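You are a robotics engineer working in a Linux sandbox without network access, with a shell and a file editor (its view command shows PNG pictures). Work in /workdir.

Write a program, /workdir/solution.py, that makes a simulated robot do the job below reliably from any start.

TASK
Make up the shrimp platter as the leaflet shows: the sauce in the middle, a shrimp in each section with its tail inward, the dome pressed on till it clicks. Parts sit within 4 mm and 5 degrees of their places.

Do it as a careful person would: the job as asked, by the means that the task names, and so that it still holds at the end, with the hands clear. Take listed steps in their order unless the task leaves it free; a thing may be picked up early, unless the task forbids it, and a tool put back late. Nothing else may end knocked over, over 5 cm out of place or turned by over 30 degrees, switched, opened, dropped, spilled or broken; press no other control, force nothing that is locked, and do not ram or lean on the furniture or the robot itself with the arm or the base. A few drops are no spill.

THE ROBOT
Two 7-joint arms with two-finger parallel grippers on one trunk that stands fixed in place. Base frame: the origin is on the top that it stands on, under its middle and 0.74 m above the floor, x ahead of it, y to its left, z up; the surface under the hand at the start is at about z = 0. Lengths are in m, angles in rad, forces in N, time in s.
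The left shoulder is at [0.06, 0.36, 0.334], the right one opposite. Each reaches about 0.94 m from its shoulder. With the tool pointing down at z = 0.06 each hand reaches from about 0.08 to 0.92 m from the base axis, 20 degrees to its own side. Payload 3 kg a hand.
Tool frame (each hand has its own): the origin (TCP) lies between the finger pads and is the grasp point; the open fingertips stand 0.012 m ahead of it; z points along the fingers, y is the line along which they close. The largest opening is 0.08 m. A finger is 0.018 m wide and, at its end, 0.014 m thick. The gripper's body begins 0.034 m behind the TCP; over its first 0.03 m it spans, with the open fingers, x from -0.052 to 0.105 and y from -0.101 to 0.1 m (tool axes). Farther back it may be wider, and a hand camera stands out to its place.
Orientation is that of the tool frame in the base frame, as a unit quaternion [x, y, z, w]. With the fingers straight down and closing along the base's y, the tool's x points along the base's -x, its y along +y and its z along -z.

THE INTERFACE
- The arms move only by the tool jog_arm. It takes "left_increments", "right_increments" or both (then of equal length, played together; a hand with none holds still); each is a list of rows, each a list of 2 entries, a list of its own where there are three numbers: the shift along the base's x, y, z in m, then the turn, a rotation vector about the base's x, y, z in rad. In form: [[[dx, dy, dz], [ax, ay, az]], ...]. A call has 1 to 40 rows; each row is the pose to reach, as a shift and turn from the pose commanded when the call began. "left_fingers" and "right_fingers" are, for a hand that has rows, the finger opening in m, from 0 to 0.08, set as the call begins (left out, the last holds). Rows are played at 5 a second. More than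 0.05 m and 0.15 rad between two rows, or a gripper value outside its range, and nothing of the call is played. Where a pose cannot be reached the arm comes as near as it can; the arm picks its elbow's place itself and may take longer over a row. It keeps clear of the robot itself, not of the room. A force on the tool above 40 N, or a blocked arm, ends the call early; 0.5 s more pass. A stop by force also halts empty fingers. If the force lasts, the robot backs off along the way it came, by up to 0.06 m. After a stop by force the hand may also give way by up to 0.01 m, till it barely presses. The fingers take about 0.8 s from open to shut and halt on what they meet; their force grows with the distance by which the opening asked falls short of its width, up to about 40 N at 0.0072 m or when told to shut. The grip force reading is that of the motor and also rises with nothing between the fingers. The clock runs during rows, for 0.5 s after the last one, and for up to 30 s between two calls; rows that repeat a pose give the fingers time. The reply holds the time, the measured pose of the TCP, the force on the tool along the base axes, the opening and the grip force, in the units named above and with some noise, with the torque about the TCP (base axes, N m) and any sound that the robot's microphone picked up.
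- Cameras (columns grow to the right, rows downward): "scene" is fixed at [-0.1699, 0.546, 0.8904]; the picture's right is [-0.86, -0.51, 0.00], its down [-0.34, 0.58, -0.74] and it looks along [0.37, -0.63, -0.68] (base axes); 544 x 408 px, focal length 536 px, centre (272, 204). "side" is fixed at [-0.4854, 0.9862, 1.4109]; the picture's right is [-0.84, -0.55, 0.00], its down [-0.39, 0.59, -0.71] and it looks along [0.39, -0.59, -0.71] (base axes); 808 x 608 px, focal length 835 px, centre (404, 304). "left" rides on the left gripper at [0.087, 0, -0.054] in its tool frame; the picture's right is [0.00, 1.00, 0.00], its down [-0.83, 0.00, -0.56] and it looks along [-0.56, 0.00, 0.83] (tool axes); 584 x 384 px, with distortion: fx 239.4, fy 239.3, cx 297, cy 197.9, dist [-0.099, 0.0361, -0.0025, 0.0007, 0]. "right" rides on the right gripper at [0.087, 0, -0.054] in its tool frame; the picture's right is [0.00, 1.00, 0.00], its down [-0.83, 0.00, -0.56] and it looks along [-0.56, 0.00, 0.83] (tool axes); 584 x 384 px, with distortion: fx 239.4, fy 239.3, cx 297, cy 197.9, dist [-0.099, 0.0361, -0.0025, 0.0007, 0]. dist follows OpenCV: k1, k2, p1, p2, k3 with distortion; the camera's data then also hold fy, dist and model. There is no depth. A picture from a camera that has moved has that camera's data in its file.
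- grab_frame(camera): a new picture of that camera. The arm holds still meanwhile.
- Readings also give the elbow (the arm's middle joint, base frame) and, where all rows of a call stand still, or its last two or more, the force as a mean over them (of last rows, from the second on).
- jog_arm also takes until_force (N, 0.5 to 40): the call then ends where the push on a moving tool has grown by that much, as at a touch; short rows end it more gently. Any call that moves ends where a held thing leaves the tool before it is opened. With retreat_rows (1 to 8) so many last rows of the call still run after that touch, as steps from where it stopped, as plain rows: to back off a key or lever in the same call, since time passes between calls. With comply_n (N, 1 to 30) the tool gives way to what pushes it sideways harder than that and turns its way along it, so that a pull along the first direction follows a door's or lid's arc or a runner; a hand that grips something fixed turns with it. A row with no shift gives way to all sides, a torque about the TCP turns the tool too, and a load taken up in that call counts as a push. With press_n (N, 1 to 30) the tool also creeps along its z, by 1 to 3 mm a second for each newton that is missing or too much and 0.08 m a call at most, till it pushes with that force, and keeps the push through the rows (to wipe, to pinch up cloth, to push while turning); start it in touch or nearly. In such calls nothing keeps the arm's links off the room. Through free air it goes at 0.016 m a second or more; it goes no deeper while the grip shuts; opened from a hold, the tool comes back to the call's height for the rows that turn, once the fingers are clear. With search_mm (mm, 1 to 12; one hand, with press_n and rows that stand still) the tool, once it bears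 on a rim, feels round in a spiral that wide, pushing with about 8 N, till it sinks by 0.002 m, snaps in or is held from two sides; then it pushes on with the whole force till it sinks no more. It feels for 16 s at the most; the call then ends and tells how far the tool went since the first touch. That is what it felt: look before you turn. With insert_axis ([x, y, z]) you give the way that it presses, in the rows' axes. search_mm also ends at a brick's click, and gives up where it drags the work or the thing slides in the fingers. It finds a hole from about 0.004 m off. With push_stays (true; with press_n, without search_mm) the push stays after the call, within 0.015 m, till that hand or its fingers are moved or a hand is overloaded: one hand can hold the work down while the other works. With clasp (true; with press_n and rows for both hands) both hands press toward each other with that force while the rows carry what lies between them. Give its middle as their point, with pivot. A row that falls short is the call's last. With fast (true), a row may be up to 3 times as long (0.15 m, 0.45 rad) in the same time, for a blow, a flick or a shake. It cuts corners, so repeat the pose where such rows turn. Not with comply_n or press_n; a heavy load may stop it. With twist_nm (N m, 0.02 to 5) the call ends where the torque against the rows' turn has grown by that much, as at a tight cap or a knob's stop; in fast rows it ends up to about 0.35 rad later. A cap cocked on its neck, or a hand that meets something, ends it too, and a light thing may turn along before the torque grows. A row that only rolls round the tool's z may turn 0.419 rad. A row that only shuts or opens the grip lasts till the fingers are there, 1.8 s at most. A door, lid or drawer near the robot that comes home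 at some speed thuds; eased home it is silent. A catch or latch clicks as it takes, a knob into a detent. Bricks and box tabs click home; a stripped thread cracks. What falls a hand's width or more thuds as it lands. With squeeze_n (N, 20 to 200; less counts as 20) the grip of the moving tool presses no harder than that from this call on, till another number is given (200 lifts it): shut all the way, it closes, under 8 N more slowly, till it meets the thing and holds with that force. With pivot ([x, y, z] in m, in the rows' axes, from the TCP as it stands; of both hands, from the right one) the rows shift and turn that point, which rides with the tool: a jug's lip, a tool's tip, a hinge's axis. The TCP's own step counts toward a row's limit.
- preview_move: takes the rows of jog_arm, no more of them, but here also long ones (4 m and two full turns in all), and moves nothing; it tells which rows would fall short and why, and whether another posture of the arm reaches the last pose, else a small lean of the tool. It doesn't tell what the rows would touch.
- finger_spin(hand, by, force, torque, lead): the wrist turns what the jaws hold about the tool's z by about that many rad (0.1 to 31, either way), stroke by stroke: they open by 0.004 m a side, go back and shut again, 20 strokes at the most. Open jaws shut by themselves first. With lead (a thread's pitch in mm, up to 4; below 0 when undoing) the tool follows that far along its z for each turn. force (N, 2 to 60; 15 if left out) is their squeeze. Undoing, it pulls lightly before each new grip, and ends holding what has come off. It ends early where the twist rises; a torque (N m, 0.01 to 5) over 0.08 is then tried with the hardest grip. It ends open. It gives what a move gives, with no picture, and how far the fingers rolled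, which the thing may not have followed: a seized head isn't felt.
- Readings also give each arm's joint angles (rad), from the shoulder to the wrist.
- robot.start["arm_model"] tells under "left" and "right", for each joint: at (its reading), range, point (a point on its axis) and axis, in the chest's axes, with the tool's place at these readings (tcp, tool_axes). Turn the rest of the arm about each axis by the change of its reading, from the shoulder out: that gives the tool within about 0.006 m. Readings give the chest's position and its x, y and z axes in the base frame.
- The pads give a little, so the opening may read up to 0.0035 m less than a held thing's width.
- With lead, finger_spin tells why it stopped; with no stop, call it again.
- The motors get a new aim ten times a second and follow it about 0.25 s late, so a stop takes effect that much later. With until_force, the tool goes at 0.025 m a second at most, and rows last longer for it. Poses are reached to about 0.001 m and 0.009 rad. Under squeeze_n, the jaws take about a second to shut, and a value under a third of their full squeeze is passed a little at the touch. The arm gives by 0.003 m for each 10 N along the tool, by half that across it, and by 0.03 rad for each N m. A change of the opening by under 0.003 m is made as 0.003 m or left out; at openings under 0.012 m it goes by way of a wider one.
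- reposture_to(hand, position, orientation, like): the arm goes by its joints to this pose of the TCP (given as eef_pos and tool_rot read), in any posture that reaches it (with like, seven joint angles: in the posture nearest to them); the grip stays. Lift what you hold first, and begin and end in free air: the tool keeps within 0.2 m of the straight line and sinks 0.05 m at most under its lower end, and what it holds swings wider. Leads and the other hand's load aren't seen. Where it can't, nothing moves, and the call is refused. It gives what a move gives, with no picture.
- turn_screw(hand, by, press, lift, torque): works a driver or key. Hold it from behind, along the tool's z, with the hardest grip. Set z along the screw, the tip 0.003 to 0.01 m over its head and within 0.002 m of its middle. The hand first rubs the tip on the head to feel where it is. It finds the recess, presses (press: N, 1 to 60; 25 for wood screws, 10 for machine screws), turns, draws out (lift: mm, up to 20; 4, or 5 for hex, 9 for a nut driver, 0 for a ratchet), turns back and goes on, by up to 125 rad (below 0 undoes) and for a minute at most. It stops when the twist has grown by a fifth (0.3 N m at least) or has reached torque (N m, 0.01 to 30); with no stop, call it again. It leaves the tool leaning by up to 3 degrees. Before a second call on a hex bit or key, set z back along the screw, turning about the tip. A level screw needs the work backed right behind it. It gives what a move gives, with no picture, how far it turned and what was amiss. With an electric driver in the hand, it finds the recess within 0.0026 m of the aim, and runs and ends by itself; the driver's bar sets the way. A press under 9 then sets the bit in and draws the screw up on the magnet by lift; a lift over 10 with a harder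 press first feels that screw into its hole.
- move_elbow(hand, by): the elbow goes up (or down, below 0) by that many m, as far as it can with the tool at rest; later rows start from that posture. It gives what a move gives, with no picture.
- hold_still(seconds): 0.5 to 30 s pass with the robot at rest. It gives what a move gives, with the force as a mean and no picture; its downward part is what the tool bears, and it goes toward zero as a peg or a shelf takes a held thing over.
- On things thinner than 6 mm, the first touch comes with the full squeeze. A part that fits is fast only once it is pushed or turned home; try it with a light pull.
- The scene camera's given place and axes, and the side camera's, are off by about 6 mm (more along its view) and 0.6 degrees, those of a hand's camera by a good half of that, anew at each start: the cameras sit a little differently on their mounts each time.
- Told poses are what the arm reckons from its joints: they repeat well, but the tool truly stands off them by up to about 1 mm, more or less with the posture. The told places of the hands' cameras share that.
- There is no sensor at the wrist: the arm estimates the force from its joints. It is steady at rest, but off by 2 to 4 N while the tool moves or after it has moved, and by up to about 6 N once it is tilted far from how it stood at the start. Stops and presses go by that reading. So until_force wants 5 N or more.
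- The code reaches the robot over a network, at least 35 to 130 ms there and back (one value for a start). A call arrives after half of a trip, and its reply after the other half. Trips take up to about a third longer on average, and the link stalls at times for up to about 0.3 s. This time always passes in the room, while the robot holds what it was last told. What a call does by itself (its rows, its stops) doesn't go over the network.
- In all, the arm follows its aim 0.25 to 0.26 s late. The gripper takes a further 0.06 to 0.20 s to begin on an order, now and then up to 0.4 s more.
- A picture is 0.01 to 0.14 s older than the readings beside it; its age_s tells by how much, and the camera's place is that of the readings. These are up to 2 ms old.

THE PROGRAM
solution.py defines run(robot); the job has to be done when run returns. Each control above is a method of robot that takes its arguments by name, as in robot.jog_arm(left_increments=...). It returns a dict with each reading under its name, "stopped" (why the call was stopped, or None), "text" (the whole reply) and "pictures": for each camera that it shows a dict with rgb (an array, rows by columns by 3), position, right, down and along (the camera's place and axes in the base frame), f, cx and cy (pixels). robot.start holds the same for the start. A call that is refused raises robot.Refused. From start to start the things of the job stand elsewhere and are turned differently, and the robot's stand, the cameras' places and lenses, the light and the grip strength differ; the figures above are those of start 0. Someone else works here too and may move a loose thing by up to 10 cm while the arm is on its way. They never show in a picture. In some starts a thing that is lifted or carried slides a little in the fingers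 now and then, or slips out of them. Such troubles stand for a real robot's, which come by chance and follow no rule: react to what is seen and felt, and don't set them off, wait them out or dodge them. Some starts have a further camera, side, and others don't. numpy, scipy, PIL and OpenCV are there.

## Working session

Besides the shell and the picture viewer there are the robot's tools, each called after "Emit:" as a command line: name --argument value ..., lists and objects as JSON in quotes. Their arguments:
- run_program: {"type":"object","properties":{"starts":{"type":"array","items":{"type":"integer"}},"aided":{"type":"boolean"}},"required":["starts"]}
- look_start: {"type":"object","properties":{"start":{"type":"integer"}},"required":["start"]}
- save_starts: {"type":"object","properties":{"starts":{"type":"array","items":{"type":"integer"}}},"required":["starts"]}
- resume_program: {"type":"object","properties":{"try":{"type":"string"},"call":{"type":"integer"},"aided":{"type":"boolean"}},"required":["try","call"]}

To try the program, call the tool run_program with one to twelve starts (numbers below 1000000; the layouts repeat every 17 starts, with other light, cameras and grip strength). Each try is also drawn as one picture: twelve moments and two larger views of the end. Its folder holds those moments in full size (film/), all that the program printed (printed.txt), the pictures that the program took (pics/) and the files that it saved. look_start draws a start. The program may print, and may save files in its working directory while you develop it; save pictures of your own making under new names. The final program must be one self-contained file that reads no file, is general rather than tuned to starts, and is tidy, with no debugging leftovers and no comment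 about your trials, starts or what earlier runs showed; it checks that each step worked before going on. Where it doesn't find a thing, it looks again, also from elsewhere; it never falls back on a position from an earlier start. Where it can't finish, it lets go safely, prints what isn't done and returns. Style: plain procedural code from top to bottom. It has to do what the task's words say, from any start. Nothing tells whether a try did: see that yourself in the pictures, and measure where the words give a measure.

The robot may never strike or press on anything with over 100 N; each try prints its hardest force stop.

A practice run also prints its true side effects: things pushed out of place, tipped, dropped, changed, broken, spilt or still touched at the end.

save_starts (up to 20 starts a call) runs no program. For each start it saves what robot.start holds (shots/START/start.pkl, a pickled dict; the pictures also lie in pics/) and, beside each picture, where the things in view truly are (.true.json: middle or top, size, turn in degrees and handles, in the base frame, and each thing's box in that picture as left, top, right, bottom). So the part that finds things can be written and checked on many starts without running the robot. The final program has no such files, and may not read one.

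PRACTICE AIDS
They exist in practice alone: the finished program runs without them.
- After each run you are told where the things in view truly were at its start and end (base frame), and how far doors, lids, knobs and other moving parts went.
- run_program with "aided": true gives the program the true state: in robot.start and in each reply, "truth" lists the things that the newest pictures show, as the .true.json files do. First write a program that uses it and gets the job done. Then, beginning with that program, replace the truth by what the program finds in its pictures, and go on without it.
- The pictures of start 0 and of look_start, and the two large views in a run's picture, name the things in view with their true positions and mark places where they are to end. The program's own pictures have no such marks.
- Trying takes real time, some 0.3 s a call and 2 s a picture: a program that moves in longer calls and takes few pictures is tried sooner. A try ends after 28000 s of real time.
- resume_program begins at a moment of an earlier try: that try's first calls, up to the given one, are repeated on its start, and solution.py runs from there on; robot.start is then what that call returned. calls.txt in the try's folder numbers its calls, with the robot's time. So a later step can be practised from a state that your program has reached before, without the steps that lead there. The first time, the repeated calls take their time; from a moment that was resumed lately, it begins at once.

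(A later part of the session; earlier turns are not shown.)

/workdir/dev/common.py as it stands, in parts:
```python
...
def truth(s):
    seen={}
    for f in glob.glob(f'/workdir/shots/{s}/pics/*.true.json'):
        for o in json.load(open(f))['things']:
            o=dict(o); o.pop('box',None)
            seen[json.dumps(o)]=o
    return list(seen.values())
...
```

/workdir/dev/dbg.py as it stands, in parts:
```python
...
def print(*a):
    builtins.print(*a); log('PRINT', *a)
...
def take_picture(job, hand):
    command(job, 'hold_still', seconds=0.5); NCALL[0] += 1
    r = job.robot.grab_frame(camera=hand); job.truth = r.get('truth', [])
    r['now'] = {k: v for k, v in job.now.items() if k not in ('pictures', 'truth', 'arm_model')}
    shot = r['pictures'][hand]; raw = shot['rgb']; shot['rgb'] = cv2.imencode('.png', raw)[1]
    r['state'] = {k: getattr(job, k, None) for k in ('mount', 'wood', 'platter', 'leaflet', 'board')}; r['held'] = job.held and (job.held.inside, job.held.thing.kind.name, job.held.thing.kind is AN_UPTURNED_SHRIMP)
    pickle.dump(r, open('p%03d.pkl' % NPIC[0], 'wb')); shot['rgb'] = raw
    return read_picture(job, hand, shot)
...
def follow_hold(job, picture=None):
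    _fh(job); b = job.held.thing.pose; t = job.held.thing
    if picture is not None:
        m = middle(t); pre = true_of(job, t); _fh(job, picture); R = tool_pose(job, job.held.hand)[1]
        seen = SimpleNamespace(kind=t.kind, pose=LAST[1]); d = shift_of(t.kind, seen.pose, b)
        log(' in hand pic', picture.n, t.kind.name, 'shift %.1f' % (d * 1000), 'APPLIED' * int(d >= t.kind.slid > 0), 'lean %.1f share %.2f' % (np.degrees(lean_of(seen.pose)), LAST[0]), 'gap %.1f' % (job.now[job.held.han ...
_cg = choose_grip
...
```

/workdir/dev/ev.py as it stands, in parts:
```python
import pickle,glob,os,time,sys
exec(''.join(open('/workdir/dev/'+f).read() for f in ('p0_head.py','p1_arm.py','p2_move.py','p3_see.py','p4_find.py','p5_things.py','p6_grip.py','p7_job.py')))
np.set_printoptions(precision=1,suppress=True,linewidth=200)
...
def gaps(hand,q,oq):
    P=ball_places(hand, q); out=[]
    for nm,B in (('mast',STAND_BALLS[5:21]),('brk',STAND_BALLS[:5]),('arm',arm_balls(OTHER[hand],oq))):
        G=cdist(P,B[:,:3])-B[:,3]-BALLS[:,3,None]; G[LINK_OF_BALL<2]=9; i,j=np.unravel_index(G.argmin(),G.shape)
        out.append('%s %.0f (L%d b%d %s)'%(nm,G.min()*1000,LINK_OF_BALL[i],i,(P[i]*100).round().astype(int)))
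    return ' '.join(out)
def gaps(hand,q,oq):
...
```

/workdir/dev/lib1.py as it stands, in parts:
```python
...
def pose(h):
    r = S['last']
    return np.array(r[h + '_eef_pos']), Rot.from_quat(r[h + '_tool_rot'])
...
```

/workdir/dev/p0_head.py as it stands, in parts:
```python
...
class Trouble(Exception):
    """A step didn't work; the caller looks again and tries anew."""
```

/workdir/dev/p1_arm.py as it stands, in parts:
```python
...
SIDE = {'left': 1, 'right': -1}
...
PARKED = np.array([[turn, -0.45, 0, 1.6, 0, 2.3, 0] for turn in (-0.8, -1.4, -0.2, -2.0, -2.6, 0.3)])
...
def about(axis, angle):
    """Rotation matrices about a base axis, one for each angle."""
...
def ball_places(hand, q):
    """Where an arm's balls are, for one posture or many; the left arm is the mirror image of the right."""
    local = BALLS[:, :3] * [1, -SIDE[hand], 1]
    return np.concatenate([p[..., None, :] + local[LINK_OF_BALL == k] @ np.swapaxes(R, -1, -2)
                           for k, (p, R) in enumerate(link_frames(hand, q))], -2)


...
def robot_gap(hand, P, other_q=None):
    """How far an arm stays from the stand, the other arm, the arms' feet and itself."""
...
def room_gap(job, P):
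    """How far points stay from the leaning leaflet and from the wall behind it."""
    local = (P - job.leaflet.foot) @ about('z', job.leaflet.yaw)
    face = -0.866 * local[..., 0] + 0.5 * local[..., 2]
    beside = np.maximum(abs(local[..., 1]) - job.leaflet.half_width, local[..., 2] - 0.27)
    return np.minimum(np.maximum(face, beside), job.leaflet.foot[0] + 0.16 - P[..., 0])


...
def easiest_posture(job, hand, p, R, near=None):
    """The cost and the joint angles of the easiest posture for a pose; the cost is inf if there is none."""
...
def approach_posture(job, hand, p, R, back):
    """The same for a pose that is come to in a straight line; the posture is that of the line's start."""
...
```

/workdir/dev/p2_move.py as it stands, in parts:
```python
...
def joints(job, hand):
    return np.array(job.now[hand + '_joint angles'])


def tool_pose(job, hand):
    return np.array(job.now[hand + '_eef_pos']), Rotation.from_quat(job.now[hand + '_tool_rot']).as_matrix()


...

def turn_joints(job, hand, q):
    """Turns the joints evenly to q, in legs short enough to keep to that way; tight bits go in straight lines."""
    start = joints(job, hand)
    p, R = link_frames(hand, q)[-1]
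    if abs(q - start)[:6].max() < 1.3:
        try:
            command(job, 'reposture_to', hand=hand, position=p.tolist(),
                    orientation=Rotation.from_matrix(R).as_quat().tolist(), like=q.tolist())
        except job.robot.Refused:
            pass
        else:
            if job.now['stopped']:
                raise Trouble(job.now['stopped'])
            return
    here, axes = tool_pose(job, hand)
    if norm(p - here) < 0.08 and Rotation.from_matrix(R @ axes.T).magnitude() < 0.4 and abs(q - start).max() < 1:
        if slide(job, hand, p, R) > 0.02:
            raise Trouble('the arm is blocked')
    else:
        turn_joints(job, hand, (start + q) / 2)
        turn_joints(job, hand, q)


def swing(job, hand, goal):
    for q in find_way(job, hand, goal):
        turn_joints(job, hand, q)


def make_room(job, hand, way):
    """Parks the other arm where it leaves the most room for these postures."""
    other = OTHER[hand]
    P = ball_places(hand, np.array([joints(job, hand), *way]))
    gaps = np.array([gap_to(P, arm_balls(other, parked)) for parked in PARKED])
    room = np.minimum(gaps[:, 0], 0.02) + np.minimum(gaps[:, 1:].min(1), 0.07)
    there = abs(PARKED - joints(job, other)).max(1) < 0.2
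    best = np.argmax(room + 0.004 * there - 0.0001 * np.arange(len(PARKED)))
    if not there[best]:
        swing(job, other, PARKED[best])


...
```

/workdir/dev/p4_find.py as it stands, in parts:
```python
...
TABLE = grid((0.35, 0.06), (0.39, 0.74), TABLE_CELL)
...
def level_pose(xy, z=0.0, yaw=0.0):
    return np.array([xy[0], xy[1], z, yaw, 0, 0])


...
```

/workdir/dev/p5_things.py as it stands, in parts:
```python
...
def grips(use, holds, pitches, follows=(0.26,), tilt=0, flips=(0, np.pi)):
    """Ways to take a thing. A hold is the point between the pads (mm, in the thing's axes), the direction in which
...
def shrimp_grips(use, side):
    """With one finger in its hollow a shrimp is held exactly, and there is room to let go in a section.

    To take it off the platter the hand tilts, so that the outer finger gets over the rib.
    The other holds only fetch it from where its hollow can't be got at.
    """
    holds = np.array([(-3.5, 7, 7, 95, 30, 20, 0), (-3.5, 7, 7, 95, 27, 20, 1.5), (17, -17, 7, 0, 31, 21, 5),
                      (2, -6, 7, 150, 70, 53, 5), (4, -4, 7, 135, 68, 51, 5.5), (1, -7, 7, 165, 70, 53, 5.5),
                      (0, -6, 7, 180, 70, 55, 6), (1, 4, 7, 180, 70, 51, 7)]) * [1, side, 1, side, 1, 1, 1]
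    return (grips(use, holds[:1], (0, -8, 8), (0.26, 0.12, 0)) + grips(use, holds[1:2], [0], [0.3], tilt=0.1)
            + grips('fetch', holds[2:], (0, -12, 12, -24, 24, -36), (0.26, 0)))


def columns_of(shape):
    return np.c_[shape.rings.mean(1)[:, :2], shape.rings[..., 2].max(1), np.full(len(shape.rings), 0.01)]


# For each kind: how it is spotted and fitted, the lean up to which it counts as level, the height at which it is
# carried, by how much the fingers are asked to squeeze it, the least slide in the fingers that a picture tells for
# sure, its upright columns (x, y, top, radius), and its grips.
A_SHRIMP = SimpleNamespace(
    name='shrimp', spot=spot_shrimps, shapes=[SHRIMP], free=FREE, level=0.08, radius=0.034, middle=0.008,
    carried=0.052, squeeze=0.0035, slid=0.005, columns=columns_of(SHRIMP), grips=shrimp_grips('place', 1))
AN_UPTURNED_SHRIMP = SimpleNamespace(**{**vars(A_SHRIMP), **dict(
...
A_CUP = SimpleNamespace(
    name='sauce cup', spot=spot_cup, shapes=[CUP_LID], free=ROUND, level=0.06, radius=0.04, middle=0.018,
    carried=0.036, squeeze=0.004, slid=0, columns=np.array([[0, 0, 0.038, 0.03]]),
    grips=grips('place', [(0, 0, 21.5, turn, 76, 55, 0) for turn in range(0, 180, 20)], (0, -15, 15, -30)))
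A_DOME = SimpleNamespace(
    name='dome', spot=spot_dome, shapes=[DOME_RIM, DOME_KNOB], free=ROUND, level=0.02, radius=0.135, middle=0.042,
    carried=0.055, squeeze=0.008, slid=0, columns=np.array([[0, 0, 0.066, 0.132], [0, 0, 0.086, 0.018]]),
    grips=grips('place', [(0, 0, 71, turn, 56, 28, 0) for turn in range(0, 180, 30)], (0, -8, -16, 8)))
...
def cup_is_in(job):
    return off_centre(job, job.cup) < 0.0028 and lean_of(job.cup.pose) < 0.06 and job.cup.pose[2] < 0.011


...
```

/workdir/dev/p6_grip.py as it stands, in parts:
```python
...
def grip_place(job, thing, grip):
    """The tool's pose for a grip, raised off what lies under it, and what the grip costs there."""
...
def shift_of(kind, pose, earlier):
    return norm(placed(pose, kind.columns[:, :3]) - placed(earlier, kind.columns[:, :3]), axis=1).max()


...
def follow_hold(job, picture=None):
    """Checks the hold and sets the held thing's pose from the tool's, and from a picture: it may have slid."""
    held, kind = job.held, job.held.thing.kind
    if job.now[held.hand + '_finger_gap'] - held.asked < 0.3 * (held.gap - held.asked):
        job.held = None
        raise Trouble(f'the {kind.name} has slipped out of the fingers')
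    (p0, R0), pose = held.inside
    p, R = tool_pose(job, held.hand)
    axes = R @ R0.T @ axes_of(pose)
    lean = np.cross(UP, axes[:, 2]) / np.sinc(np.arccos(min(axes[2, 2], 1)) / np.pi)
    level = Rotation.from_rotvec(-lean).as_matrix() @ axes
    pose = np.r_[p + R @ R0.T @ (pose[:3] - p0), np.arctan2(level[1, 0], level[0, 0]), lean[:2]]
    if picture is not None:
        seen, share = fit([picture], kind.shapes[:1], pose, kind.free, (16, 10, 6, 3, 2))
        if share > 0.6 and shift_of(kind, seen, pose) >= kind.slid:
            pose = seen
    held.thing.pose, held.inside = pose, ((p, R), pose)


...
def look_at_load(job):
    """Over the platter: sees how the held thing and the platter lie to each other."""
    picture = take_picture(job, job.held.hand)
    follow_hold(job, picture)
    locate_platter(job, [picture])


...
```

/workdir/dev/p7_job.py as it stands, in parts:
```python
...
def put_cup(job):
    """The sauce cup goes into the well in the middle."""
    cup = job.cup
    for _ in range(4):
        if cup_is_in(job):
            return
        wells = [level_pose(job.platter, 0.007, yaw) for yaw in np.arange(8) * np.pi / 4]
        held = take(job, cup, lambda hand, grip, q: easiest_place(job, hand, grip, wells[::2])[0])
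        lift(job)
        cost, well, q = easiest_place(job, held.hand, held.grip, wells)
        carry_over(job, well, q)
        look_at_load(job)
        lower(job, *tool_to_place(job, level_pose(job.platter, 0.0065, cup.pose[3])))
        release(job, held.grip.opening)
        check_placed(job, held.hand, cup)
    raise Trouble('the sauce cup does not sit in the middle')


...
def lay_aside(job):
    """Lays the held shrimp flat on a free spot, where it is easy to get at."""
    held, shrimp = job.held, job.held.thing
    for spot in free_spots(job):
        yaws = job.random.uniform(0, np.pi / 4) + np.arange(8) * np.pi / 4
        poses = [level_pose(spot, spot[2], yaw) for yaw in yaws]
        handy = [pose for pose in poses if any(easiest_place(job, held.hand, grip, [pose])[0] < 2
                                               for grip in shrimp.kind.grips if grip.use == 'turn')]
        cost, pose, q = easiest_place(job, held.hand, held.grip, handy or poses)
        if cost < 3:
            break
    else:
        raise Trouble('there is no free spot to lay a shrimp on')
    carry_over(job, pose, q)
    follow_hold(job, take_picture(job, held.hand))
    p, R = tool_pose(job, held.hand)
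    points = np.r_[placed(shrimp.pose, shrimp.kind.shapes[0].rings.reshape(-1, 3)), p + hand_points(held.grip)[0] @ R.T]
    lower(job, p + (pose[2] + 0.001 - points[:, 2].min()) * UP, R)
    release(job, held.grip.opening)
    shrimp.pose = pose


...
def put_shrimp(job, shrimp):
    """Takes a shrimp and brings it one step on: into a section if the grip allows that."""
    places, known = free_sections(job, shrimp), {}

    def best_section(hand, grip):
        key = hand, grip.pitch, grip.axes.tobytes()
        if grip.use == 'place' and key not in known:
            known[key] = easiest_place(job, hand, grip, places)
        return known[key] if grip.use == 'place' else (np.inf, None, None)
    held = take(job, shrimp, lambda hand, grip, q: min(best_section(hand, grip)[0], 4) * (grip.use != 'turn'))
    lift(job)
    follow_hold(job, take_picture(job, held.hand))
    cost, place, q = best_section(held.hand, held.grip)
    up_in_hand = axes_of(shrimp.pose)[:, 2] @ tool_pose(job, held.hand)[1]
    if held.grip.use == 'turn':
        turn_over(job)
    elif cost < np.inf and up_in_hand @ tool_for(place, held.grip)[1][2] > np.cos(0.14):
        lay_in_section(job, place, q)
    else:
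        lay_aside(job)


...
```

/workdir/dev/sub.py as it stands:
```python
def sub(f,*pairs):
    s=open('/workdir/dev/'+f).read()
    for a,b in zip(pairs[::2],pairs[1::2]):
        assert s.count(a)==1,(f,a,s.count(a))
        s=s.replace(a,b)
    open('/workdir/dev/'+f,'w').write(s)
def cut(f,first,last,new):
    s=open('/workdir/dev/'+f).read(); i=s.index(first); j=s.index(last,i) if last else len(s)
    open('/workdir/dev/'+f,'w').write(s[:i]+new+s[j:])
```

View /workdir/start0/pics/000_scene.png

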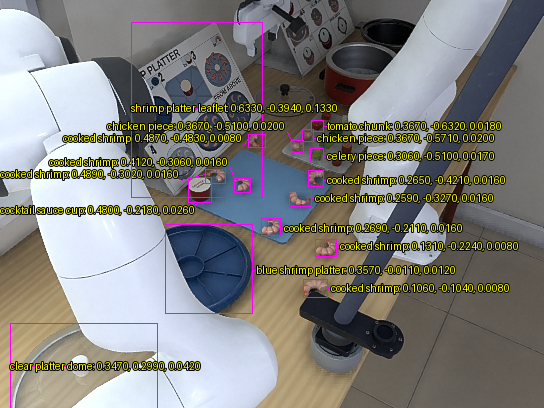

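```bash
cd /workdir/dev; cat > e1.py <<'EOF'
from sub import *
# sill
sub('p1_arm.py','''    """How far points stay from the leaning leaflet and from the wall behind it."""''','''    """How far points stay from the leaning leaflet, and from the window and its sill behind it."""''',
'''    return np.minimum(np.maximum(face, beside), job.leaflet.foot[0] + 0.16 - P[..., 0])
''','''    window = job.leaflet.foot[0] + 0.16 - P[..., 0]
    sill = np.maximum(window - 0.03, P[..., 2] - 0.145)
    return np.minimum(np.maximum(face, beside), np.minimum(window, sill))
''')
# recursion
sub('p2_move.py','def turn_joints(job, hand, q):','def turn_joints(job, hand, q, halvings=6):',
'''    else:
        turn_joints(job, hand, (start + q) / 2)
        turn_joints(job, hand, q)
''','''    elif halvings:
        turn_joints(job, hand, (start + q) / 2, halvings - 1)
        turn_joints(job, hand, q, halvings - 1)
    else:
        raise Trouble('the arm does not come to its posture')
''',
'''    room = np.minimum(gaps[:, 0], 0.02) + np.minimum(gaps[:, 1:].min(1), 0.07)
    there = abs(PARKED - joints(job, other)).max(1) < 0.2
    best = np.argmax(room + 0.004 * there - 0.0001 * np.arange(len(PARKED)))
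    if not there[best]:
        swing(job, other, PARKED[best])
''','''    room = np.minimum(gaps[:, 0], 0.02) + np.minimum(gaps[:, 1:].min(1), 0.07)
    there = abs(PARKED - joints(job, other)).max(1) < 0.2
    best = np.argmax(room + 0.004 * there - 0.0001 * np.arange(len(PARKED)))
    if not (there[best] or (gaps[there, 1:] > 0.015).all(1).any()):
        swing(job, other, PARKED[best])
''')
# in-hand fit
sub('p5_things.py','squeeze=0.0035, slid=0.005, ','squeeze=0.0035, ','squeeze=0.004, slid=0, ','squeeze=0.004, ','squeeze=0.008, slid=0, ','squeeze=0.008, ',
'''# carried, by how much the fingers are asked to squeeze it, the least slide in the fingers that a picture tells for
# sure, its upright columns (x, y, top, radius), and its grips.''','''# carried, by how much the fingers are asked to squeeze it, its upright columns (x, y, top, radius), and its grips.''')
sub('p6_grip.py','''        if share > 0.6 and shift_of(kind, seen, pose) >= kind.slid:''','''        if share > 0.7 and shift_of(kind, seen, pose) > 0.0025:''',
'''    """Over the platter: sees how the held thing and the platter lie to each other."""
    picture = take_picture(job, job.held.hand)
    follow_hold(job, picture)
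''','''    """Over the platter: checks its place and the load; the fingers hide too much of a shrimp to measure it."""
    picture = take_picture(job, job.held.hand)
    follow_hold(job, None if job.held.thing.kind is A_SHRIMP else picture)
''')
sub('p7_job.py','''    follow_hold(job, take_picture(job, held.hand))
    p, R = tool_pose(job, held.hand)
''','''    p, R = tool_pose(job, held.hand)
''','''    follow_hold(job, take_picture(job, held.hand))
    cost, place, q''','''    cost, place, q''',
'''        if cup_is_in(job):
            return
        wells''','''        if cup_is_in(job):
            break
        wells''','''    raise Trouble('the sauce cup does not sit in the middle')''','''    if not cup_is_in(job):
        raise Trouble('the sauce cup does not sit in the middle')''')
sub('dbg.py',"int(d >= t.kind.slid > 0)","int(d > 0.0025 and LAST[0] > 0.7)")
EOF
python3 e1.py; cat plan.py | head -30; ls; ls ../shots | head -50; cat ../shots/0/*/*scene.true.json 2>/dev/null | head -c 1500; ls ../shots/0 ../shots/0/*
```

```text
from common import *
def draw(s):
    S=420; im=np.full((int(0.95*S),int(1.55*S),3),255,np.uint8)
    px=lambda x,y:(int((0.8-y)*S),int((0.8-x)*S))
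    for x in np.arange(0,0.8,0.1): cv2.line(im,px(x,0.8),px(x,-0.8),(230,230,230))
    for y in np.arange(-0.7,0.8,0.1): cv2.line(im,px(-0.2,y),px(0.8,y),(230,230,230))
    for y,r in((0.36,.09),(-0.36,.09)): cv2.circle(im,px(0.06,y),int(r*S),(120,120,120),2); cv2.circle(im,px(0.06,y),int(.27*S),(200,200,200),1); cv2.circle(im,px(0.06,y),int(.79*S),(200,200,200),1)
    cv2.circle(im,px(0,0),int(.05*S),(0,0,0),2)
    for o in truth(s):
        c=o['centre']; n=o['name']; a=np.radians(o['yaw']); sz=o['size']
        col={'cooked':(255,80,0),'blue sh':(0,0,200),'clear':(0,160,160),'cocktail':(150,0,0),'blue cut':(80,160,255),'leaflet':(0,0,0)}
        k=[v for q,v in col.items() if q in n]; k=k[0] if k else (0,150,0)
        if 'cooked' in n and o['tilt']>3: k=(255,0,255)
        if any(q in n for q in('blue sh','clear','cocktail')): cv2.circle(im,px(*c[:2]),int(sz[0]/2*S),k,1)
        else:
            P=[px(c[0]+u*sz[0]/2*np.cos(a)-v*sz[1]/2*np.sin(a),c[1]+u*sz[0]/2*np.sin(a)+v*sz[1]/2*np.cos(a)) for u,v in((1,1),(1,-1),(-1,-1),(-1,1))]
            cv2.polylines(im,[np.array(P)],True,k,1)
    st=start(s)
    for h in('left','right'):
        p=st[h+'_eef_pos']; cv2.drawMarker(im,px(*p[:2]),(200,0,0),cv2.MARKER_CROSS,10); cv2.putText(im,h[0]+'%.2f'%p[2],px(p[0],p[1]-0.02),0,0.35,(200,0,0))
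    cv2.putText(im,str(s),(5,25),0,0.8,(0,0,0),2)
    return im
ims=[draw(s) for s in range(17)]+[np.zeros_like(draw(0))]
save('m1.png',np.vstack([np.hstack(ims[i:i+3]) for i in range(0,9,3)]))
save('m2.png',np.vstack([np.hstack(ims[i:i+3]) for i in range(9,18,3)]))
ba.py
bite.py
body.py
build.sh
cache_010_start1.pkl
cache_010_start12.pkl
cache_010_start16.pkl
cache_010_start6.pkl
cache_010_start7.pkl
cache_010_start9.pkl
cache_014_start107.pkl
cache_014_start109.pkl
cache_014_start114.pkl
cache_014_start2.pkl
cal5r.npy
collect.py
common.py
dbg.py
e1.py
ev.py
ev2.py
ev3.py
ev4.py
ev5.py
ev6.py
exp.py
feas.py
ih.pkl
ih.py
ih_build.py
ih_out.pkl
kin.py
leaf.py
leaf2.py
leaf3.py
leaf4.py
lg
lib0.py
lib1.py
m1.png
m2.png
m3.png
mast.py
mk.sh
ortho.py
p0_head.py
p1_arm.py
p2_move.py
p3_see.py
p4_find.py
p5_things.py
p6_grip.py
p7_job.py
plan.py
plat.py
plat2.py
probe.py
shape.py
shrimp.npy
sub.py
t.py
t1.py
t2.py
0
1
10
100
101
102
103
104
105
106
107
108
109
11
110
111
112
113
114
115
116
117
118
119
12
13
14
15
16
2
3
4
5
6
7
8
9
{"time_s": 0.0, "things": [{"name": "blue shrimp platter", "centre": [0.357, -0.011, 0.012], "size": [0.268, 0.268, 0.024], "yaw": -91.0, "tilt": 0, "foot_top_z": [0.0, 0.024], "box": [165, 224, 252, 313]}, {"name": "cocktail sauce cup", "centre": [0.48, -0.218, 0.026], "size": [0.056, 0.056, 0.036], "yaw": -102.0, "tilt": 0, "foot_top_z": [0.008, 0.044], "box": [188, 177, 211, 202]}, {"name": "cooked shrimp", "centre": [0.106, -0.104, 0.008], "size": [0.056, 0.036, 0.016], "yaw": -106.0, "tilt": 0, "foot_top_z": [0.0, 0.016], "box": [303, 279, 327, 297]}, {"name": "cooked shrimp", "centre": [0.131, -0.224, 0.008], "size": [0.056, 0.036, 0.016], "yaw": 96.0, "tilt": 0, "foot_top_z": [0.0, 0.016], "box": [315, 239, 336, 256]}, {"name": "cooked shrimp",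 "centre": [0.487, -0.483, 0.008], "size": [0.056, 0.036, 0.016], "yaw": -26.0, "tilt": 0, "foot_top_z": [0.0, 0.016], "box": [248, 134, 265, 147]}, {"name": "cooked shrimp", "centre": [0.412, -0.306, 0.016], "size": [0.056, 0.036, 0.016], "yaw": 139.0, "tilt": 0, "foot_top_z": [0.008, 0.024], "box": [234, 178, 250, 192]}, {"name": "cooked shrimp", "centre": [0.269, -0.211, 0.016], "size": [0.056, 0.036, 0.016], "yaw": 107.0, "tilt": 0, "foot_top_z": [0.008, 0.024], "box": [261, 218, 280, 235]}, {"name": "cooked shrimp", "centre": [0.265, -0.421, 0.016], "size": [0.056, 0.036, 0.016], "yaw": -67.0, "tilt": 0, "foot_top_z": [0.008, 0.024], "box": [308, 170, 323, 186]}, {"name": "cooked shrimp", "centre": [0.489, -0.302, 0.016], "s../shots/0/start.pkl

../shots/0:
pics
start.pkl

../shots/0/pics:
000_left.json
000_left.png
000_left.true.json
000_right.json
000_right.png
000_right.true.json
000_scene.json
000_scene.png
000_scene.true.json
000_side.json
000_side.png
000_side.true.json
```

```bash
cd /workdir/dev; cat feas.py common.py; python3 - <<'EOF'
from common import *
for s in list(range(17))+list(range(100,120)):
    T=truth(s); S=[o for o in T if 'cooked' in o['name']]
    near=[(round(o['centre'][0],3),round(o['centre'][1],3),o['yaw'],o['tilt']) for o in S if o['centre'][0]<0.12 or o['tilt']>2]
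    g=lambda n:[o for o in T if n in o['name']]
    print(s,s%17,len(S),'plat',g('blue sh') and g('blue sh')[0]['centre'][:2],'leaf',g('leaflet') and g('leaflet')[0]['centre'][:2],near)
EOF
```

```text
from common import *
from kin import *
from body import chain
ARM_BALLS = [
    chain([0, -0.075, 0, 0.056], [0, 0.075, 0, 0.056], 3),
    chain([0, 0, 0.1, 0.058], [0, 0, 0.25, 0.056], 3),
    chain([0, -0.06, 0, 0.053], [0, 0.06, 0, 0.053], 3),
    chain([0, 0, -0.3, 0.056], [0, 0, -0.21, 0.055], 2) + [[0, 0, 0, 0.05]],
    chain([0, 0.055, -0.15, 0.04], [0, 0.08, 0, 0.047], 4),
    chain([0, 0, -0.15, 0.046], [0, 0, -0.035, 0.046], 4),
    chain([0, -0.072, -0.066, 0.034], [0, 0.072, -0.066, 0.034], 5) + [[0.085, 0, -0.06, 0.026], [0.045, 0, -0.08, 0.025], [0, 0.06, -0.12, 0.025], [0, -0.06, -0.12, 0.025]]]
LINK=np.concatenate([[k]*len(b) for k,b in enumerate(ARM_BALLS)]); BALL=np.concatenate(ARM_BALLS)
def balls(hand,q):
    f=frames(hand,q)
    return np.concatenate([p[...,None,:]+BALL[LINK==k,:3]@np.swapaxes(R,-1,-2) for k,(p,R) in enumerate(f)],-2)
STAND = np.array([[0, 0, 0.02, 0.05]] + chain([0.045, 0, 0.1, 0.03], [-0.07, 0, 0.1, 0.03], 4) + chain([-0.005, 0, 0.14, 0.026], [-0.17, 0, 0.9, 0.026], 16)
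   + [b for y in (-0.36, 0.36) for b in [[0.05, y, 0, 0.085], [0, y, 0.01, 0.092]] + chain([0.06, y, 0.08, 0.062], [0.06, y, 0.28, 0.058], 5)])
from scipy.spatial.distance import cdist
def gaps(hand,Q,other,leaf):
    P=balls(hand,Q); r=BALL[:,3]
    O=np.r_[STAND,other]; far=LINK>=2
    d=(cdist(P[:,far].reshape(-1,3),O[:,:3])-O[:,3]).min(1).reshape(len(Q),-1)-r[far]
    a,b=LINK>=4,LINK<=1
    own=(np.linalg.norm(P[:,a,None]-P[:,None,b],axis=3)-r[a,None]-r[b]).min((1,2))
    a,b=LINK==6,(LINK==3)
    own=np.minimum(own,(np.linalg.norm(P[:,a,None]-P[:,None,b],axis=3)-r[a,None]-r[b]).min((1,2)))
    xe,yc=leaf
    easel=np.maximum(np.maximum((xe-P[...,0])*0.866+P[...,2]*0.5,abs(P[...,1]-yc)-0.21),P[...,2]-0.27)
    room=np.minimum(np.minimum(easel,xe+0.15-P[...,0]),P[...,2]-0.012)-r
    return np.minimum(d.min(1),own),room.min(1)
def park(h,q1): return np.c_[balls(h,np.array([q1,-0.2,0,2.2,0,1.7,0])),BALL[:,3]]
def tool(yaw,pitch=0): return about('z',yaw)@about('y',np.pi-pitch)
def best(h,p,R,leaf,q1):
    Q=postures(h,p,R)
    if not len(Q): return -1,None,None
    Q=Q[::max(1,len(Q)//60)]
    o='left' if h=='right' else 'right'
    body,room=gaps(h,Q,park(o,q1),leaf)
    m=np.minimum(Q-LIMITS[:,0],LIMITS[:,1]-Q).min(1)
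    s=np.minimum(np.minimum(body,room),m*0.25)
    k=(np.minimum(s,0.04)-0.002*abs(Q[:,4])).argmax()
    return s[k],Q[k],(body[k],room[k],m[k])
if __name__=='__main__':
  np.set_printoptions(precision=2,suppress=True,linewidth=200)
  for s in range(17):
    T=truth(s); L=[o for o in T if 'platter leaflet' in o['name']][0]; leaf=(L['centre'][0]-0.0965,L['centre'][1])
    for o in T:
        if 'cooked' not in o['name']: continue
        y=np.radians(o['yaw']); c=np.array(o['centre']); res=[]
        for name,(gx,gy),dirs,pitches in(('C',(-3.7,7),[95],[0]),('C',(-3.7,7),[95],[-20,20]),('H',(17,-12),[0],[0,-15,15,-30,30]),('O',(5,-2),[115,135,155],[0,-15,15,-30,30])):
            rr=[]
            for d in dirs:
              for pt in pitches:
                for h in SIDE:
                  for f in (0,np.pi):
                    R=tool(y+np.radians(d-90)+f,np.radians(pt)); p=c+about('z',y)@[gx/1000,gy/1000,0.0075]
                    v=best(h,p,R,leaf,-0.9); rr.append((min(v[0],0.04)-abs(pt)*1e-4,h[0],d,pt,v))
            res.append((name,max(rr,key=lambda a:a[0])))
            if len(res)==1 and res[0][1][0]>0.02: break
        if len(res)>1:
            print(s,c[:2],int(o['yaw']),o['tilt'],' | '.join('%s %.0f %s d%d p%d q5=%.1f'%(n,r[4][0]*1000,r[1],r[2],r[3],r[4][1][4] if r[4][1] is not None else 9) for n,r in res))
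import json,glob,pickle,numpy as np
def truth(s):
    seen={}
    for f in glob.glob(f'/workdir/shots/{s}/pics/*.true.json'):
        for o in json.load(open(f))['things']:
            o=dict(o); o.pop('box',None)
            seen[json.dumps(o)]=o
    return list(seen.values())
def start(s): return pickle.load(open(f'/workdir/shots/{s}/start.pkl','rb'))
import cv2
def project(pic, P):
    d = np.asarray(P,float) - pic['position']
    z = d @ pic['along']; x = d @ pic['right'] / z; y = d @ pic['down'] / z
    if 'dist' in pic:
        k1,k2,p1,p2,k3 = pic['dist']; r2 = x*x+y*y; g = 1+r2*(k1+r2*(k2+r2*k3))
        x, y = x*g+2*p1*x*y+p2*(r2+2*x*x), y*g+p1*(r2+2*y*y)+2*p2*x*y
    return np.stack([pic['cx']+pic['f']*x, pic['cy']+pic.get('fy',pic['f'])*y],-1)
def sample(pic, P, img=None, off=-0.5):
    uv = project(pic,P).astype(np.float32)+off
    return cv2.remap(pic['rgb'] if img is None else img, uv[...,0], uv[...,1], cv2.INTER_CUBIC)
def loadpic(run,name):
    r=pickle.load(open(f'/workdir/runs/{run}/{name}.pkl','rb')); return list(r['pictures'].values())[0]
def save(name,img): cv2.imwrite('/workdir/dev/'+name, np.ascontiguousarray(img[...,::-1]) if img.ndim==3 else img)
from scipy.spatial.transform import Rotation as Rot
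from scipy.optimize import least_squares
from scipy import ndimage as ndi
def corrected(pic, cal):
    A=np.array([pic['right'],pic['down'],pic['along']]).T
    U,_,V=np.linalg.svd(A); A=U@V
    q=dict(pic); q['position']=pic['position']+A@cal[:3]
    B=A@Rot.from_rotvec(cal[3:]).as_matrix(); q['right'],q['down'],q['along']=B.T
    return q
def normed(pic, uv):
    K=np.array([[pic['f'],0,pic['cx']-.5],[0,pic.get('fy',pic['f']),pic['cy']-.5],[0,0,1]])
    n=cv2.undistortPointsIter(np.asarray(uv,float).reshape(-1,1,2),K,np.array(pic.get('dist',np.zeros(5)),float),None,None,(3,30,1e-9)).reshape(-1,2)
    return np.c_[n,np.ones(len(n))]
def rays(pic,n):
    d=n@np.array([pic['right'],pic['down'],pic['along']]); return d/np.linalg.norm(d,axis=1,keepdims=True)
def subpix(rgb, mask, pts, reach=3):
    g=cv2.GaussianBlur(mask.astype(np.float32),(0,0),2.0)
    gy,gx=np.gradient(g); n=np.c_[gx[pts[:,1],pts[:,0]],gy[pts[:,1],pts[:,0]]]; n/=np.linalg.norm(n,axis=1,keepdims=True)+1e-9
    t=np.arange(-reach-1,reach+1.01,0.25)
    xy=(pts[:,None,:]+t[None,:,None]*n[:,None,:]).astype(np.float32)
    im=cv2.GaussianBlur(rgb.astype(np.float32),(0,0),0.7)
    pr=cv2.remap(im,xy[...,0],xy[...,1],cv2.INTER_CUBIC)
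    gr=np.linalg.norm(pr[:,4:]-pr[:,:-4],axis=2)*np.exp(-0.5*(t[2:-2]/reach)**2)
    k=gr.argmax(1)
    return pts+t[2:-2][k][:,None]*n
0 0 8 plat [0.357, -0.011] leaf [0.633, -0.394] [(0.106, -0.104, -106.0, 0)]
1 1 8 plat [0.538, 0.191] leaf [0.651, -0.191] [(0.101, -0.021, 129.0, 0), (0.22, -0.239, 175.0, 15), (0.515, -0.139, -89.0, 16), (0.479, -0.252, 173.0, 18)]
2 2 8 plat [0.375, 0.188] leaf [0.592, -0.265] [(0.133, -0.059, 114.0, 15), (0.137, -0.148, 80.0, 24)]
3 3 8 plat [0.269, 0.2] leaf [0.592, -0.265] [(0.034, -0.186, 167.0, 0)]
4 4 8 plat [0.38, 0.084] leaf [0.647, -0.303] [(0.065, -0.223, -8.0, 0)]
5 5 8 plat [0.365, 0.148] leaf [0.643, -0.197] [(0.194, -0.069, -31.0, 15)]
6 6 8 plat [0.341, 0.171] leaf [0.642, -0.215] []
7 7 8 plat [0.323, 0.133] leaf [0.59, -0.249] [(0.052, -0.107, 101.0, 0), (0.038, -0.233, -14.0, 0), (0.453, -0.206, -99.0, 33)]
8 8 8 plat [0.344, 0.277] leaf [0.642, -0.115] [(0.505, -0.094, -1.0, 18), (0.086, 0.098, -3.0, 0)]
9 9 8 plat [0.368, 0.28] leaf [0.64, -0.109] [(0.197, 0.066, 173.0, 13), (0.502, 0.102, 76.0, 19), (0.331, -0.141, -172.0, 36)]
10 10 8 plat [0.368, 0.08] leaf [0.642, -0.315] [(0.257, -0.344, 19.0, 19), (0.095, -0.163, -53.0, 0)]
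11 11 8 plat [0.408, 0.282] leaf [0.647, -0.11] [(0.35, -0.15, -1.0, 16), (0.06, 0.173, 21.0, 0), (0.432, -0.158, -103.0, 13)]
12 12 8 plat [0.255, 0.15] leaf [0.642, -0.315] [(0.206, -0.26, 113.0, 14), (0.506, -0.302, 103.0, 20)]
13 13 8 plat [0.382, 0.137] leaf [0.639, -0.259] [(0.097, 0.087, -14.0, 0), (0.189, -0.274, 13.0, 17), (0.492, -0.231, -95.0, 18)]
14 14 8 plat [0.347, 0.181] leaf [0.642, -0.215] [(0.216, -0.03, 172.0, 12), (0.079, -0.201, -131.0, 0), (0.358, -0.244, -59.0, 15)]
15 15 8 plat [0.347, 0.292] leaf [0.636, -0.109] [(0.216, -0.12, -179.0, 25), (0.078, 0.107, 38.0, 0)]
16 16 8 plat [0.368, 0.13] leaf [0.629, -0.205] [(0.116, -0.026, -91.0, 0)]
100 15 8 plat [0.347, 0.292] leaf [0.636, -0.109] [(0.216, -0.12, -179.0, 25), (0.078, 0.107, 38.0, 0)]
101 16 8 plat [0.368, 0.13] leaf [0.629, -0.205] [(0.116, -0.026, -91.0, 0)]
102 0 8 plat [0.357, -0.011] leaf [0.633, -0.394] [(0.106, -0.104, -106.0, 0)]
103 1 8 plat [0.538, 0.19] leaf [0.651, -0.191] [(0.101, -0.021, 129.0, 0), (0.22, -0.239, 175.0, 15), (0.514, -0.14, -89.0, 16), (0.479, -0.252, 173.0, 18)]
104 2 8 plat [0.375, 0.188] leaf [0.592, -0.265] [(0.133, -0.059, 114.0, 15), (0.137, -0.148, 80.0, 24)]
105 3 8 plat [0.269, 0.2] leaf [0.592, -0.265] [(0.034, -0.186, 167.0, 0)]
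106 4 8 plat [0.38, 0.084] leaf [0.647, -0.303] [(0.065, -0.223, -8.0, 0)]
107 5 8 plat [0.365, 0.148] leaf [0.643, -0.197] [(0.194, -0.07, -31.0, 15)]
108 6 8 plat [0.341, 0.171] leaf [0.642, -0.215] []
109 7 8 plat [0.323, 0.133] leaf [0.59, -0.249] [(0.052, -0.107, 101.0, 0), (0.038, -0.233, -14.0, 0), (0.453, -0.206, -99.0, 33)]
110 8 8 plat [0.344, 0.277] leaf [0.642, -0.115] [(0.505, -0.094, -1.0, 18), (0.086, 0.098, -3.0, 0)]
111 9 8 plat [0.368, 0.28] leaf [0.64, -0.109] [(0.197, 0.066, 173.0, 13), (0.502, 0.102, 76.0, 19), (0.331, -0.141, -172.0, 36)]
112 10 8 plat [0.368, 0.08] leaf [0.642, -0.315] [(0.257, -0.344, 19.0, 19), (0.095, -0.163, -53.0, 0)]
113 11 8 plat [0.408, 0.282] leaf [0.647, -0.11] [(0.35, -0.15, -1.0, 16), (0.06, 0.173, 21.0, 0), (0.432, -0.158, -103.0, 13)]
114 12 8 plat [0.255, 0.15] leaf [0.642, -0.315] [(0.206, -0.26, 113.0, 14), (0.506, -0.302, 103.0, 20)]
115 13 8 plat [0.382, 0.137] leaf [0.639, -0.259] [(0.097, 0.087, -14.0, 0), (0.189, -0.274, 13.0, 17), (0.492, -0.231, -95.0, 18)]
116 14 8 plat [0.347, 0.181] leaf [0.642, -0.215] [(0.216, -0.03, 172.0, 12), (0.079, -0.201, -131.0, 0), (0.358, -0.245, -59.0, 15)]
117 15 8 plat [0.347, 0.292] leaf [0.636, -0.108] [(0.216, -0.119, -179.0, 25), (0.078, 0.107, 38.0, 0)]
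118 16 8 plat [0.368, 0.13] leaf [0.629, -0.204] [(0.116, -0.026, -91.0, 0)]
119 0 8 plat [0.357, -0.011] leaf [0.633, -0.394] [(0.106, -0.104, -106.0, 0)]
```

```bash
cd /workdir/dev; cat > off.py <<'EOF'
import common
from ev import *
def mkjob(s):
    T=common.truth(s); g=lambda n:[o for o in T if n in o['name']]
    job=SimpleNamespace(random=np.random.default_rng(0),tried=[],held=None)
    L=g('platter leaflet')[0]; job.leaflet=SimpleNamespace(foot=np.array([L['centre'][0]-0.0965,L['centre'][1],0]),yaw=0.0,half_width=0.215)
    P=g('blue shrimp')[0]; job.platter=level_pose(P['centre'],0,np.radians(P['yaw']))
    B=g('cutting')[0]; job.board=SimpleNamespace(middle=np.array(B['centre'][:2]),half=np.array(B['size'][:2])/2,axes=about('z',np.radians(B['yaw']))[:2,:2])
    job.cup=SimpleNamespace(kind=A_CUP,pose=level_pose(job.platter,0.007)); job.cup0=g('cocktail')[0]
    job.dome=SimpleNamespace(kind=A_DOME,pose=level_pose(g('dome')[0]['centre']))
    job.shrimps=[SimpleNamespace(kind=A_SHRIMP,pose=level_pose(o['centre'],o['centre'][2]-0.008,np.radians(o['yaw']))) for o in g('cooked')]
    job.clutter=np.zeros(TABLE.shape[:2],bool)
    job.now={h+'_joint angles':PARKED[0] for h in SIDE}
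    return job
def desc(g): return '%s %s d%.0f p%.0f'%(g.use[0],(g.point[:2]*1000).round().astype(int),np.degrees(np.arctan2(g.axes[1,1],g.axes[0,1])),np.degrees(g.pitch))
def options(job,sh,n=4,grips=None):
    out=[]; seen=set()
    for g in grips or sh.kind.grips:
        key=(g.point.tobytes(),g.axes.tobytes(),g.pitch)
        if key in seen: continue
        seen.add(key)
        p,R,c=grip_place(job,sh,g)
        if c==np.inf: continue
        for h in SIDE:
            e,q=approach_posture(job,h,p,R,-0.07*R[:,2])
            if e<np.inf:
                q0=easiest_posture(job,h,p,R)[1]; P=ball_places(h,q0[None])
                out.append((c+e,h,desc(g),gaps(h,q0,None) if 0 else '%.0f'%(robot_gap(h,P)[0]*1000),q0))
    out.sort(key=lambda a:a[0]); return out
if __name__=='__main__':
    for s in range(17):
        job=mkjob(s)
        for sh in job.shrimps:
            if sh.pose[0]<0.14 or room_gap(job,sh.pose[:3])<0.05:
                t=time.time(); o=options(job,sh)
                print(s,sh.pose[:2]*1000,round(np.degrees(sh.pose[3])),'n',len(o),' | '.join('%.1f %s %s gap %s'%(c,h[0],d,gp) for c,h,d,gp,q in o[:3]))
EOF
cat > e2.py <<'EOF'
from sub import *
cut('p5_things.py','    holds = np.array([(-3.5','def columns_of','''    holds = np.array([(-3.5, 7, 7, 95, 30, 20, 0), (-3.5, 7, 7, 95, 27, 20, 1.5),
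                      (18, -14, 7, 0, 31, 21, 5), (18, -11, 7, 15, 31, 21, 5), (19, -10, 7, 30, 32, 23, 5),
                      (21, -9, 7, 45, 33, 24.5, 5.5), (19, -4, 7, 60, 35, 27, 5.5), (15, -20, 7, -15, 30, 20, 6.5),
                      (2, -6, 7, 150, 70, 53, 5), (4, -4, 7, 135, 68, 51, 5.5), (1, -7, 7, 165, 70, 53, 5.5),
                      (0, -6, 7, 180, 70, 55, 6)]) * [1, side, 1, side, 1, 1, 1]
    return (grips(use, holds[:1], (0, -8, 8, -16, 16), (0.26, 0.12, 0))
            + grips(use, holds[1:2], (0, -12, 12), [0.3], tilt=0.1)
            + grips('fetch', holds[:1], (-24, 24, -36), (0.26, 0))
            + grips('fetch', holds[2:], (0, -12, 12, -24, 24, -36), (0.26, 0)))


''')
EOF
python3 e2.py; time python3 off.py
```

```text
Traceback (most recent call last):
  File "/workdir/dev/off.py", line 32, in <module>
    job=mkjob(s)
  File "/workdir/dev/off.py", line 8, in mkjob
    B=g('cutting')[0]; job.board=SimpleNamespace(middle=np.array(B['centre'][:2]),half=np.array(B['size'][:2])/2,axes=about('z',np.radians(B['yaw']))[:2,:2])
      ~~~~~~~~~~~~^^^
IndexError: list index out of range

real	0m0.505s
user	0m0.637s
sys	0m0.064s
```

```bash
cd /workdir/dev; python3 -c "
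import common
for s in (0,1,4):
  print([(o['name'],o['centre'],o['size']) for o in common.truth(s) if 'cooked' not in o['name']])"
```

```text
[('blue shrimp platter', [0.357, -0.011, 0.012], [0.268, 0.268, 0.024]), ('cocktail sauce cup', [0.48, -0.218, 0.026], [0.056, 0.056, 0.036]), ('clear platter dome', [0.347, 0.299, 0.042], [0.26, 0.26, 0.084]), ('shrimp platter leaflet', [0.633, -0.394, 0.133], [0.42, 0.193, 0.265]), ('chicken piece', [0.367, -0.51, 0.02], [0.034, 0.029, 0.024]), ('chicken piece', [0.367, -0.571, 0.02], [0.034, 0.029, 0.024]), ('celery piece', [0.306, -0.51, 0.017], [0.032, 0.03, 0.018]), ('tomato chunk', [0.367, -0.632, 0.018], [0.03, 0.027, 0.021])]
[('blue shrimp platter', [0.538, 0.191, 0.012], [0.268, 0.268, 0.024]), ('cocktail sauce cup', [0.448, -0.027, 0.026], [0.056, 0.056, 0.036]), ('clear platter dome', [0.284, 0.488, 0.042], [0.26, 0.26, 0.084]), ('shrimp platter leaflet', [0.651, -0.191, 0.133], [0.42, 0.193, 0.265]), ('blue cutting board', [0.358, -0.11, 0.004], [0.255, 0.28, 0.008])]
[('blue shrimp platter', [0.38, 0.084, 0.012], [0.268, 0.268, 0.024]), ('cocktail sauce cup', [0.435, -0.203, 0.026], [0.056, 0.056, 0.036]), ('clear platter dome', [0.322, 0.418, 0.042], [0.26, 0.26, 0.084]), ('shrimp platter leaflet', [0.647, -0.303, 0.133], [0.42, 0.193, 0.265]), ('chicken piece', [0.367, -0.41, 0.02], [0.034, 0.029, 0.024]), ('chicken piece', [0.367, -0.471, 0.02], [0.034, 0.029, 0.024]), ('blue cutting board', [0.358, -0.21, 0.004], [0.255, 0.28, 0.008]), ('celery piece', [0.306, -0.41, 0.017], [0.032, 0.03, 0.018])]
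```

```bash
cd /workdir/dev; sed -i "s/    B=g('cutting')\[0\]; /    B=(g('cutting')+[dict(centre=[0.358,L['centre'][1]+0.09],size=[0.255,0.28],yaw=0)])[0]; /" off.py; time python3 off.py
```

```text
0 [ 106. -104.] -106 n 164 1.8 l p [-4  7] d95 p0 gap 30 | 1.9 l p [-4  7] d-85 p0 gap 30 | 2.3 l p [-4  7] d-85 p8 gap 37
0 [ 131. -224.] 96 n 54 6.0 l p [-4  7] d-85 p16 gap 5 | 6.4 l f [ 19 -10] d-150 p0 gap 22 | 6.5 l f [21 -9] d-135 p0 gap 26
0 [ 487. -483.] -26 n 34 0.3 r p [-4  7] d95 p0 gap 190 | 0.9 r p [-4  7] d95 p8 gap 181 | 1.5 r p [-4  7] d95 p-8 gap 205
0 [ 489. -302.] 170 n 110 0.2 r p [-4  7] d-85 p0 gap 189 | 0.9 r p [-4  7] d-85 p8 gap 176 | 1.0 l p [-4  7] d-85 p8 gap 143
1 [101. -21.] 129 n 60 4.5 l p [-4  7] d95 p16 gap 14 | 4.7 l p [-4  7] d95 p8 gap 7 | 4.9 l p [-4  7] d95 p0 gap 2
1 [ 515. -139.] -89 n 134 6.7 r f [ 18 -14] d180 p0 gap 209 | 6.7 l f [ 18 -11] d-165 p0 gap 212 | 6.7 r f [ 18 -11] d-165 p0 gap 210
2 [133. -59.] 114 n 133 3.0 l p [-4  7] d95 p0 gap 36 | 4.1 l p [-4  7] d95 p0 gap 34 | 4.1 l p [-4  7] d95 p8 gap 36
2 [ 137. -148.] 80 n 169 1.9 l p [-4  7] d-85 p0 gap 24 | 2.6 l p [-4  7] d-85 p0 gap 41 | 2.7 l p [-4  7] d-85 p-8 gap 41
3 [  34. -186.] 167 n 69 7.7 l f [ 19 -10] d-150 p0 gap 32 | 8.0 l f [ 18 -11] d-165 p0 gap 27 | 8.1 l f [ 18 -14] d180 p0 gap 29
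4 [ 121. -106.] 14 n 171 3.1 l p [-4  7] d95 p-16 gap 22 | 3.3 l p [-4  7] d-85 p16 gap 22 | 3.3 l p [-4  7] d-85 p8 gap 14
4 [  65. -223.] -8 n 4 13.5 l f [ 2 -6] d-30 p24 gap 3 | 13.7 l f [ 1 -7] d-15 p24 gap 8 | 14.7 l f [ 18 -14] d0 p24 gap 0
6 [121.  24.] -132 n 76 2.1 r p [-4  7] d95 p8 gap 26 | 2.1 l p [-4  7] d95 p0 gap 16 | 2.4 r p [-4  7] d95 p0 gap 16
6 [ 495. -204.] -77 n 132 5.2 l f [ 18 -14] d180 p0 gap 188 | 5.2 l f [ 18 -11] d-165 p0 gap 190 | 5.2 l f [ 2 -6] d150 p0 gap 196
7 [  52. -107.] 101 n 63 4.2 l p [-4  7] d95 p0 gap 14 | 4.2 l p [-4  7] d95 p-8 gap 20 | 4.3 l p [-4  7] d95 p8 gap 16
7 [  38. -233.] -14 n 0 
7 [ 453. -206.] -99 n 128 5.5 r f [ 18 -14] d180 p0 gap 172 | 5.6 l f [ 19 -10] d-150 p0 gap 179 | 5.6 l f [ 18 -14] d180 p0 gap 178
8 [505. -94.] -1 n 40 0.5 r p [-4  7] d95 p0 gap 222 | 0.5 l p [-4  7] d95 p0 gap 229 | 1.6 r p [-4  7] d95 p-8 gap 230
8 [86. 98.] -3 n 110 3.7 r p [-4  7] d95 p-16 gap 20 | 3.8 r p [-4  7] d-85 p16 gap 20 | 3.9 r f [-4  7] d95 p-24 gap 29
9 [497.  -5.] -177 n 134 0.2 l p [-4  7] d-85 p0 gap 230 | 0.2 r p [-4  7] d-85 p0 gap 234 | 1.0 r p [-4  7] d-85 p8 gap 229
9 [502. 102.] 76 n 96 6.2 l f [ 18 -11] d15 p0 gap 222 | 6.2 r f [ 18 -11] d15 p0 gap 230 | 6.2 l f [ 19 -10] d30 p0 gap 222
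9 [124.  -2.] -10 n 97 2.1 l p [-4  7] d-85 p0 gap 15 | 2.2 l p [-4  7] d-85 p8 gap 23 | 2.3 r p [-4  7] d-85 p0 gap 15
10 [ 495. -216.] 66 n 111 3.7 l p [-4  7] d-85 p-8 gap 162 | 3.8 r p [-4  7] d95 p8 gap 187 | 4.2 r p [-4  7] d-85 p-8 gap 203
10 [  95. -163.] -53 n 100 2.4 l p [-4  7] d-85 p0 gap 22 | 2.4 l p [-4  7] d95 p0 gap 22 | 3.0 l p [-4  7] d-85 p-8 gap 31
11 [ 60. 173.] 21 n 97 7.0 r f [ 18 -11] d-165 p0 gap 33 | 7.0 r f [ 18 -14] d180 p0 gap 32 | 7.4 r f [ 2 -6] d150 p0 gap 28
11 [ 502. -201.] 176 n 91 0.2 r p [-4  7] d-85 p0 gap 204 | 0.3 l p [-4  7] d-85 p0 gap 195 | 1.0 l p [-4  7] d-85 p8 gap 167
12 [ 506. -302.] 103 n 69 5.7 r f [ 2 -6] d-30 p0 gap 194 | 6.1 r f [ 18 -14] d0 p0 gap 200 | 6.1 l f [ 18 -14] d0 p0 gap 170
13 [97. 87.] -14 n 99 4.2 r p [-4  7] d95 p-16 gap 14 | 4.3 r p [-4  7] d-85 p16 gap 14 | 4.3 r f [-4  7] d95 p-24 gap 23
13 [ 492. -231.] -95 n 141 6.8 l f [ 19 -10] d-150 p0 gap 181 | 6.8 r f [ 19 -10] d-150 p0 gap 186 | 6.8 l f [ 18 -11] d-165 p0 gap 176
14 [  79. -201.] -131 n 37 2.2 l p [-4  7] d95 p8 gap 19 | 3.0 l p [-4  7] d95 p16 gap 29 | 3.5 l p [-4  7] d95 p0 gap 9
15 [ 78. 107.] 38 n 107 2.4 r p [-4  7] d-85 p0 gap 33 | 2.6 r p [-4  7] d-85 p8 gap 38 | 3.3 r p [-4  7] d-85 p16 gap 36
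16 [116. -26.] -91 n 73 6.7 l f [-4  7] d95 p-36 gap 18 | 7.0 l f [-4  7] d95 p-24 gap 3 | 7.9 l f [ 18 -14] d0 p12 gap 23
real	0m37.388s
user	0m36.886s
sys	0m0.071s
```

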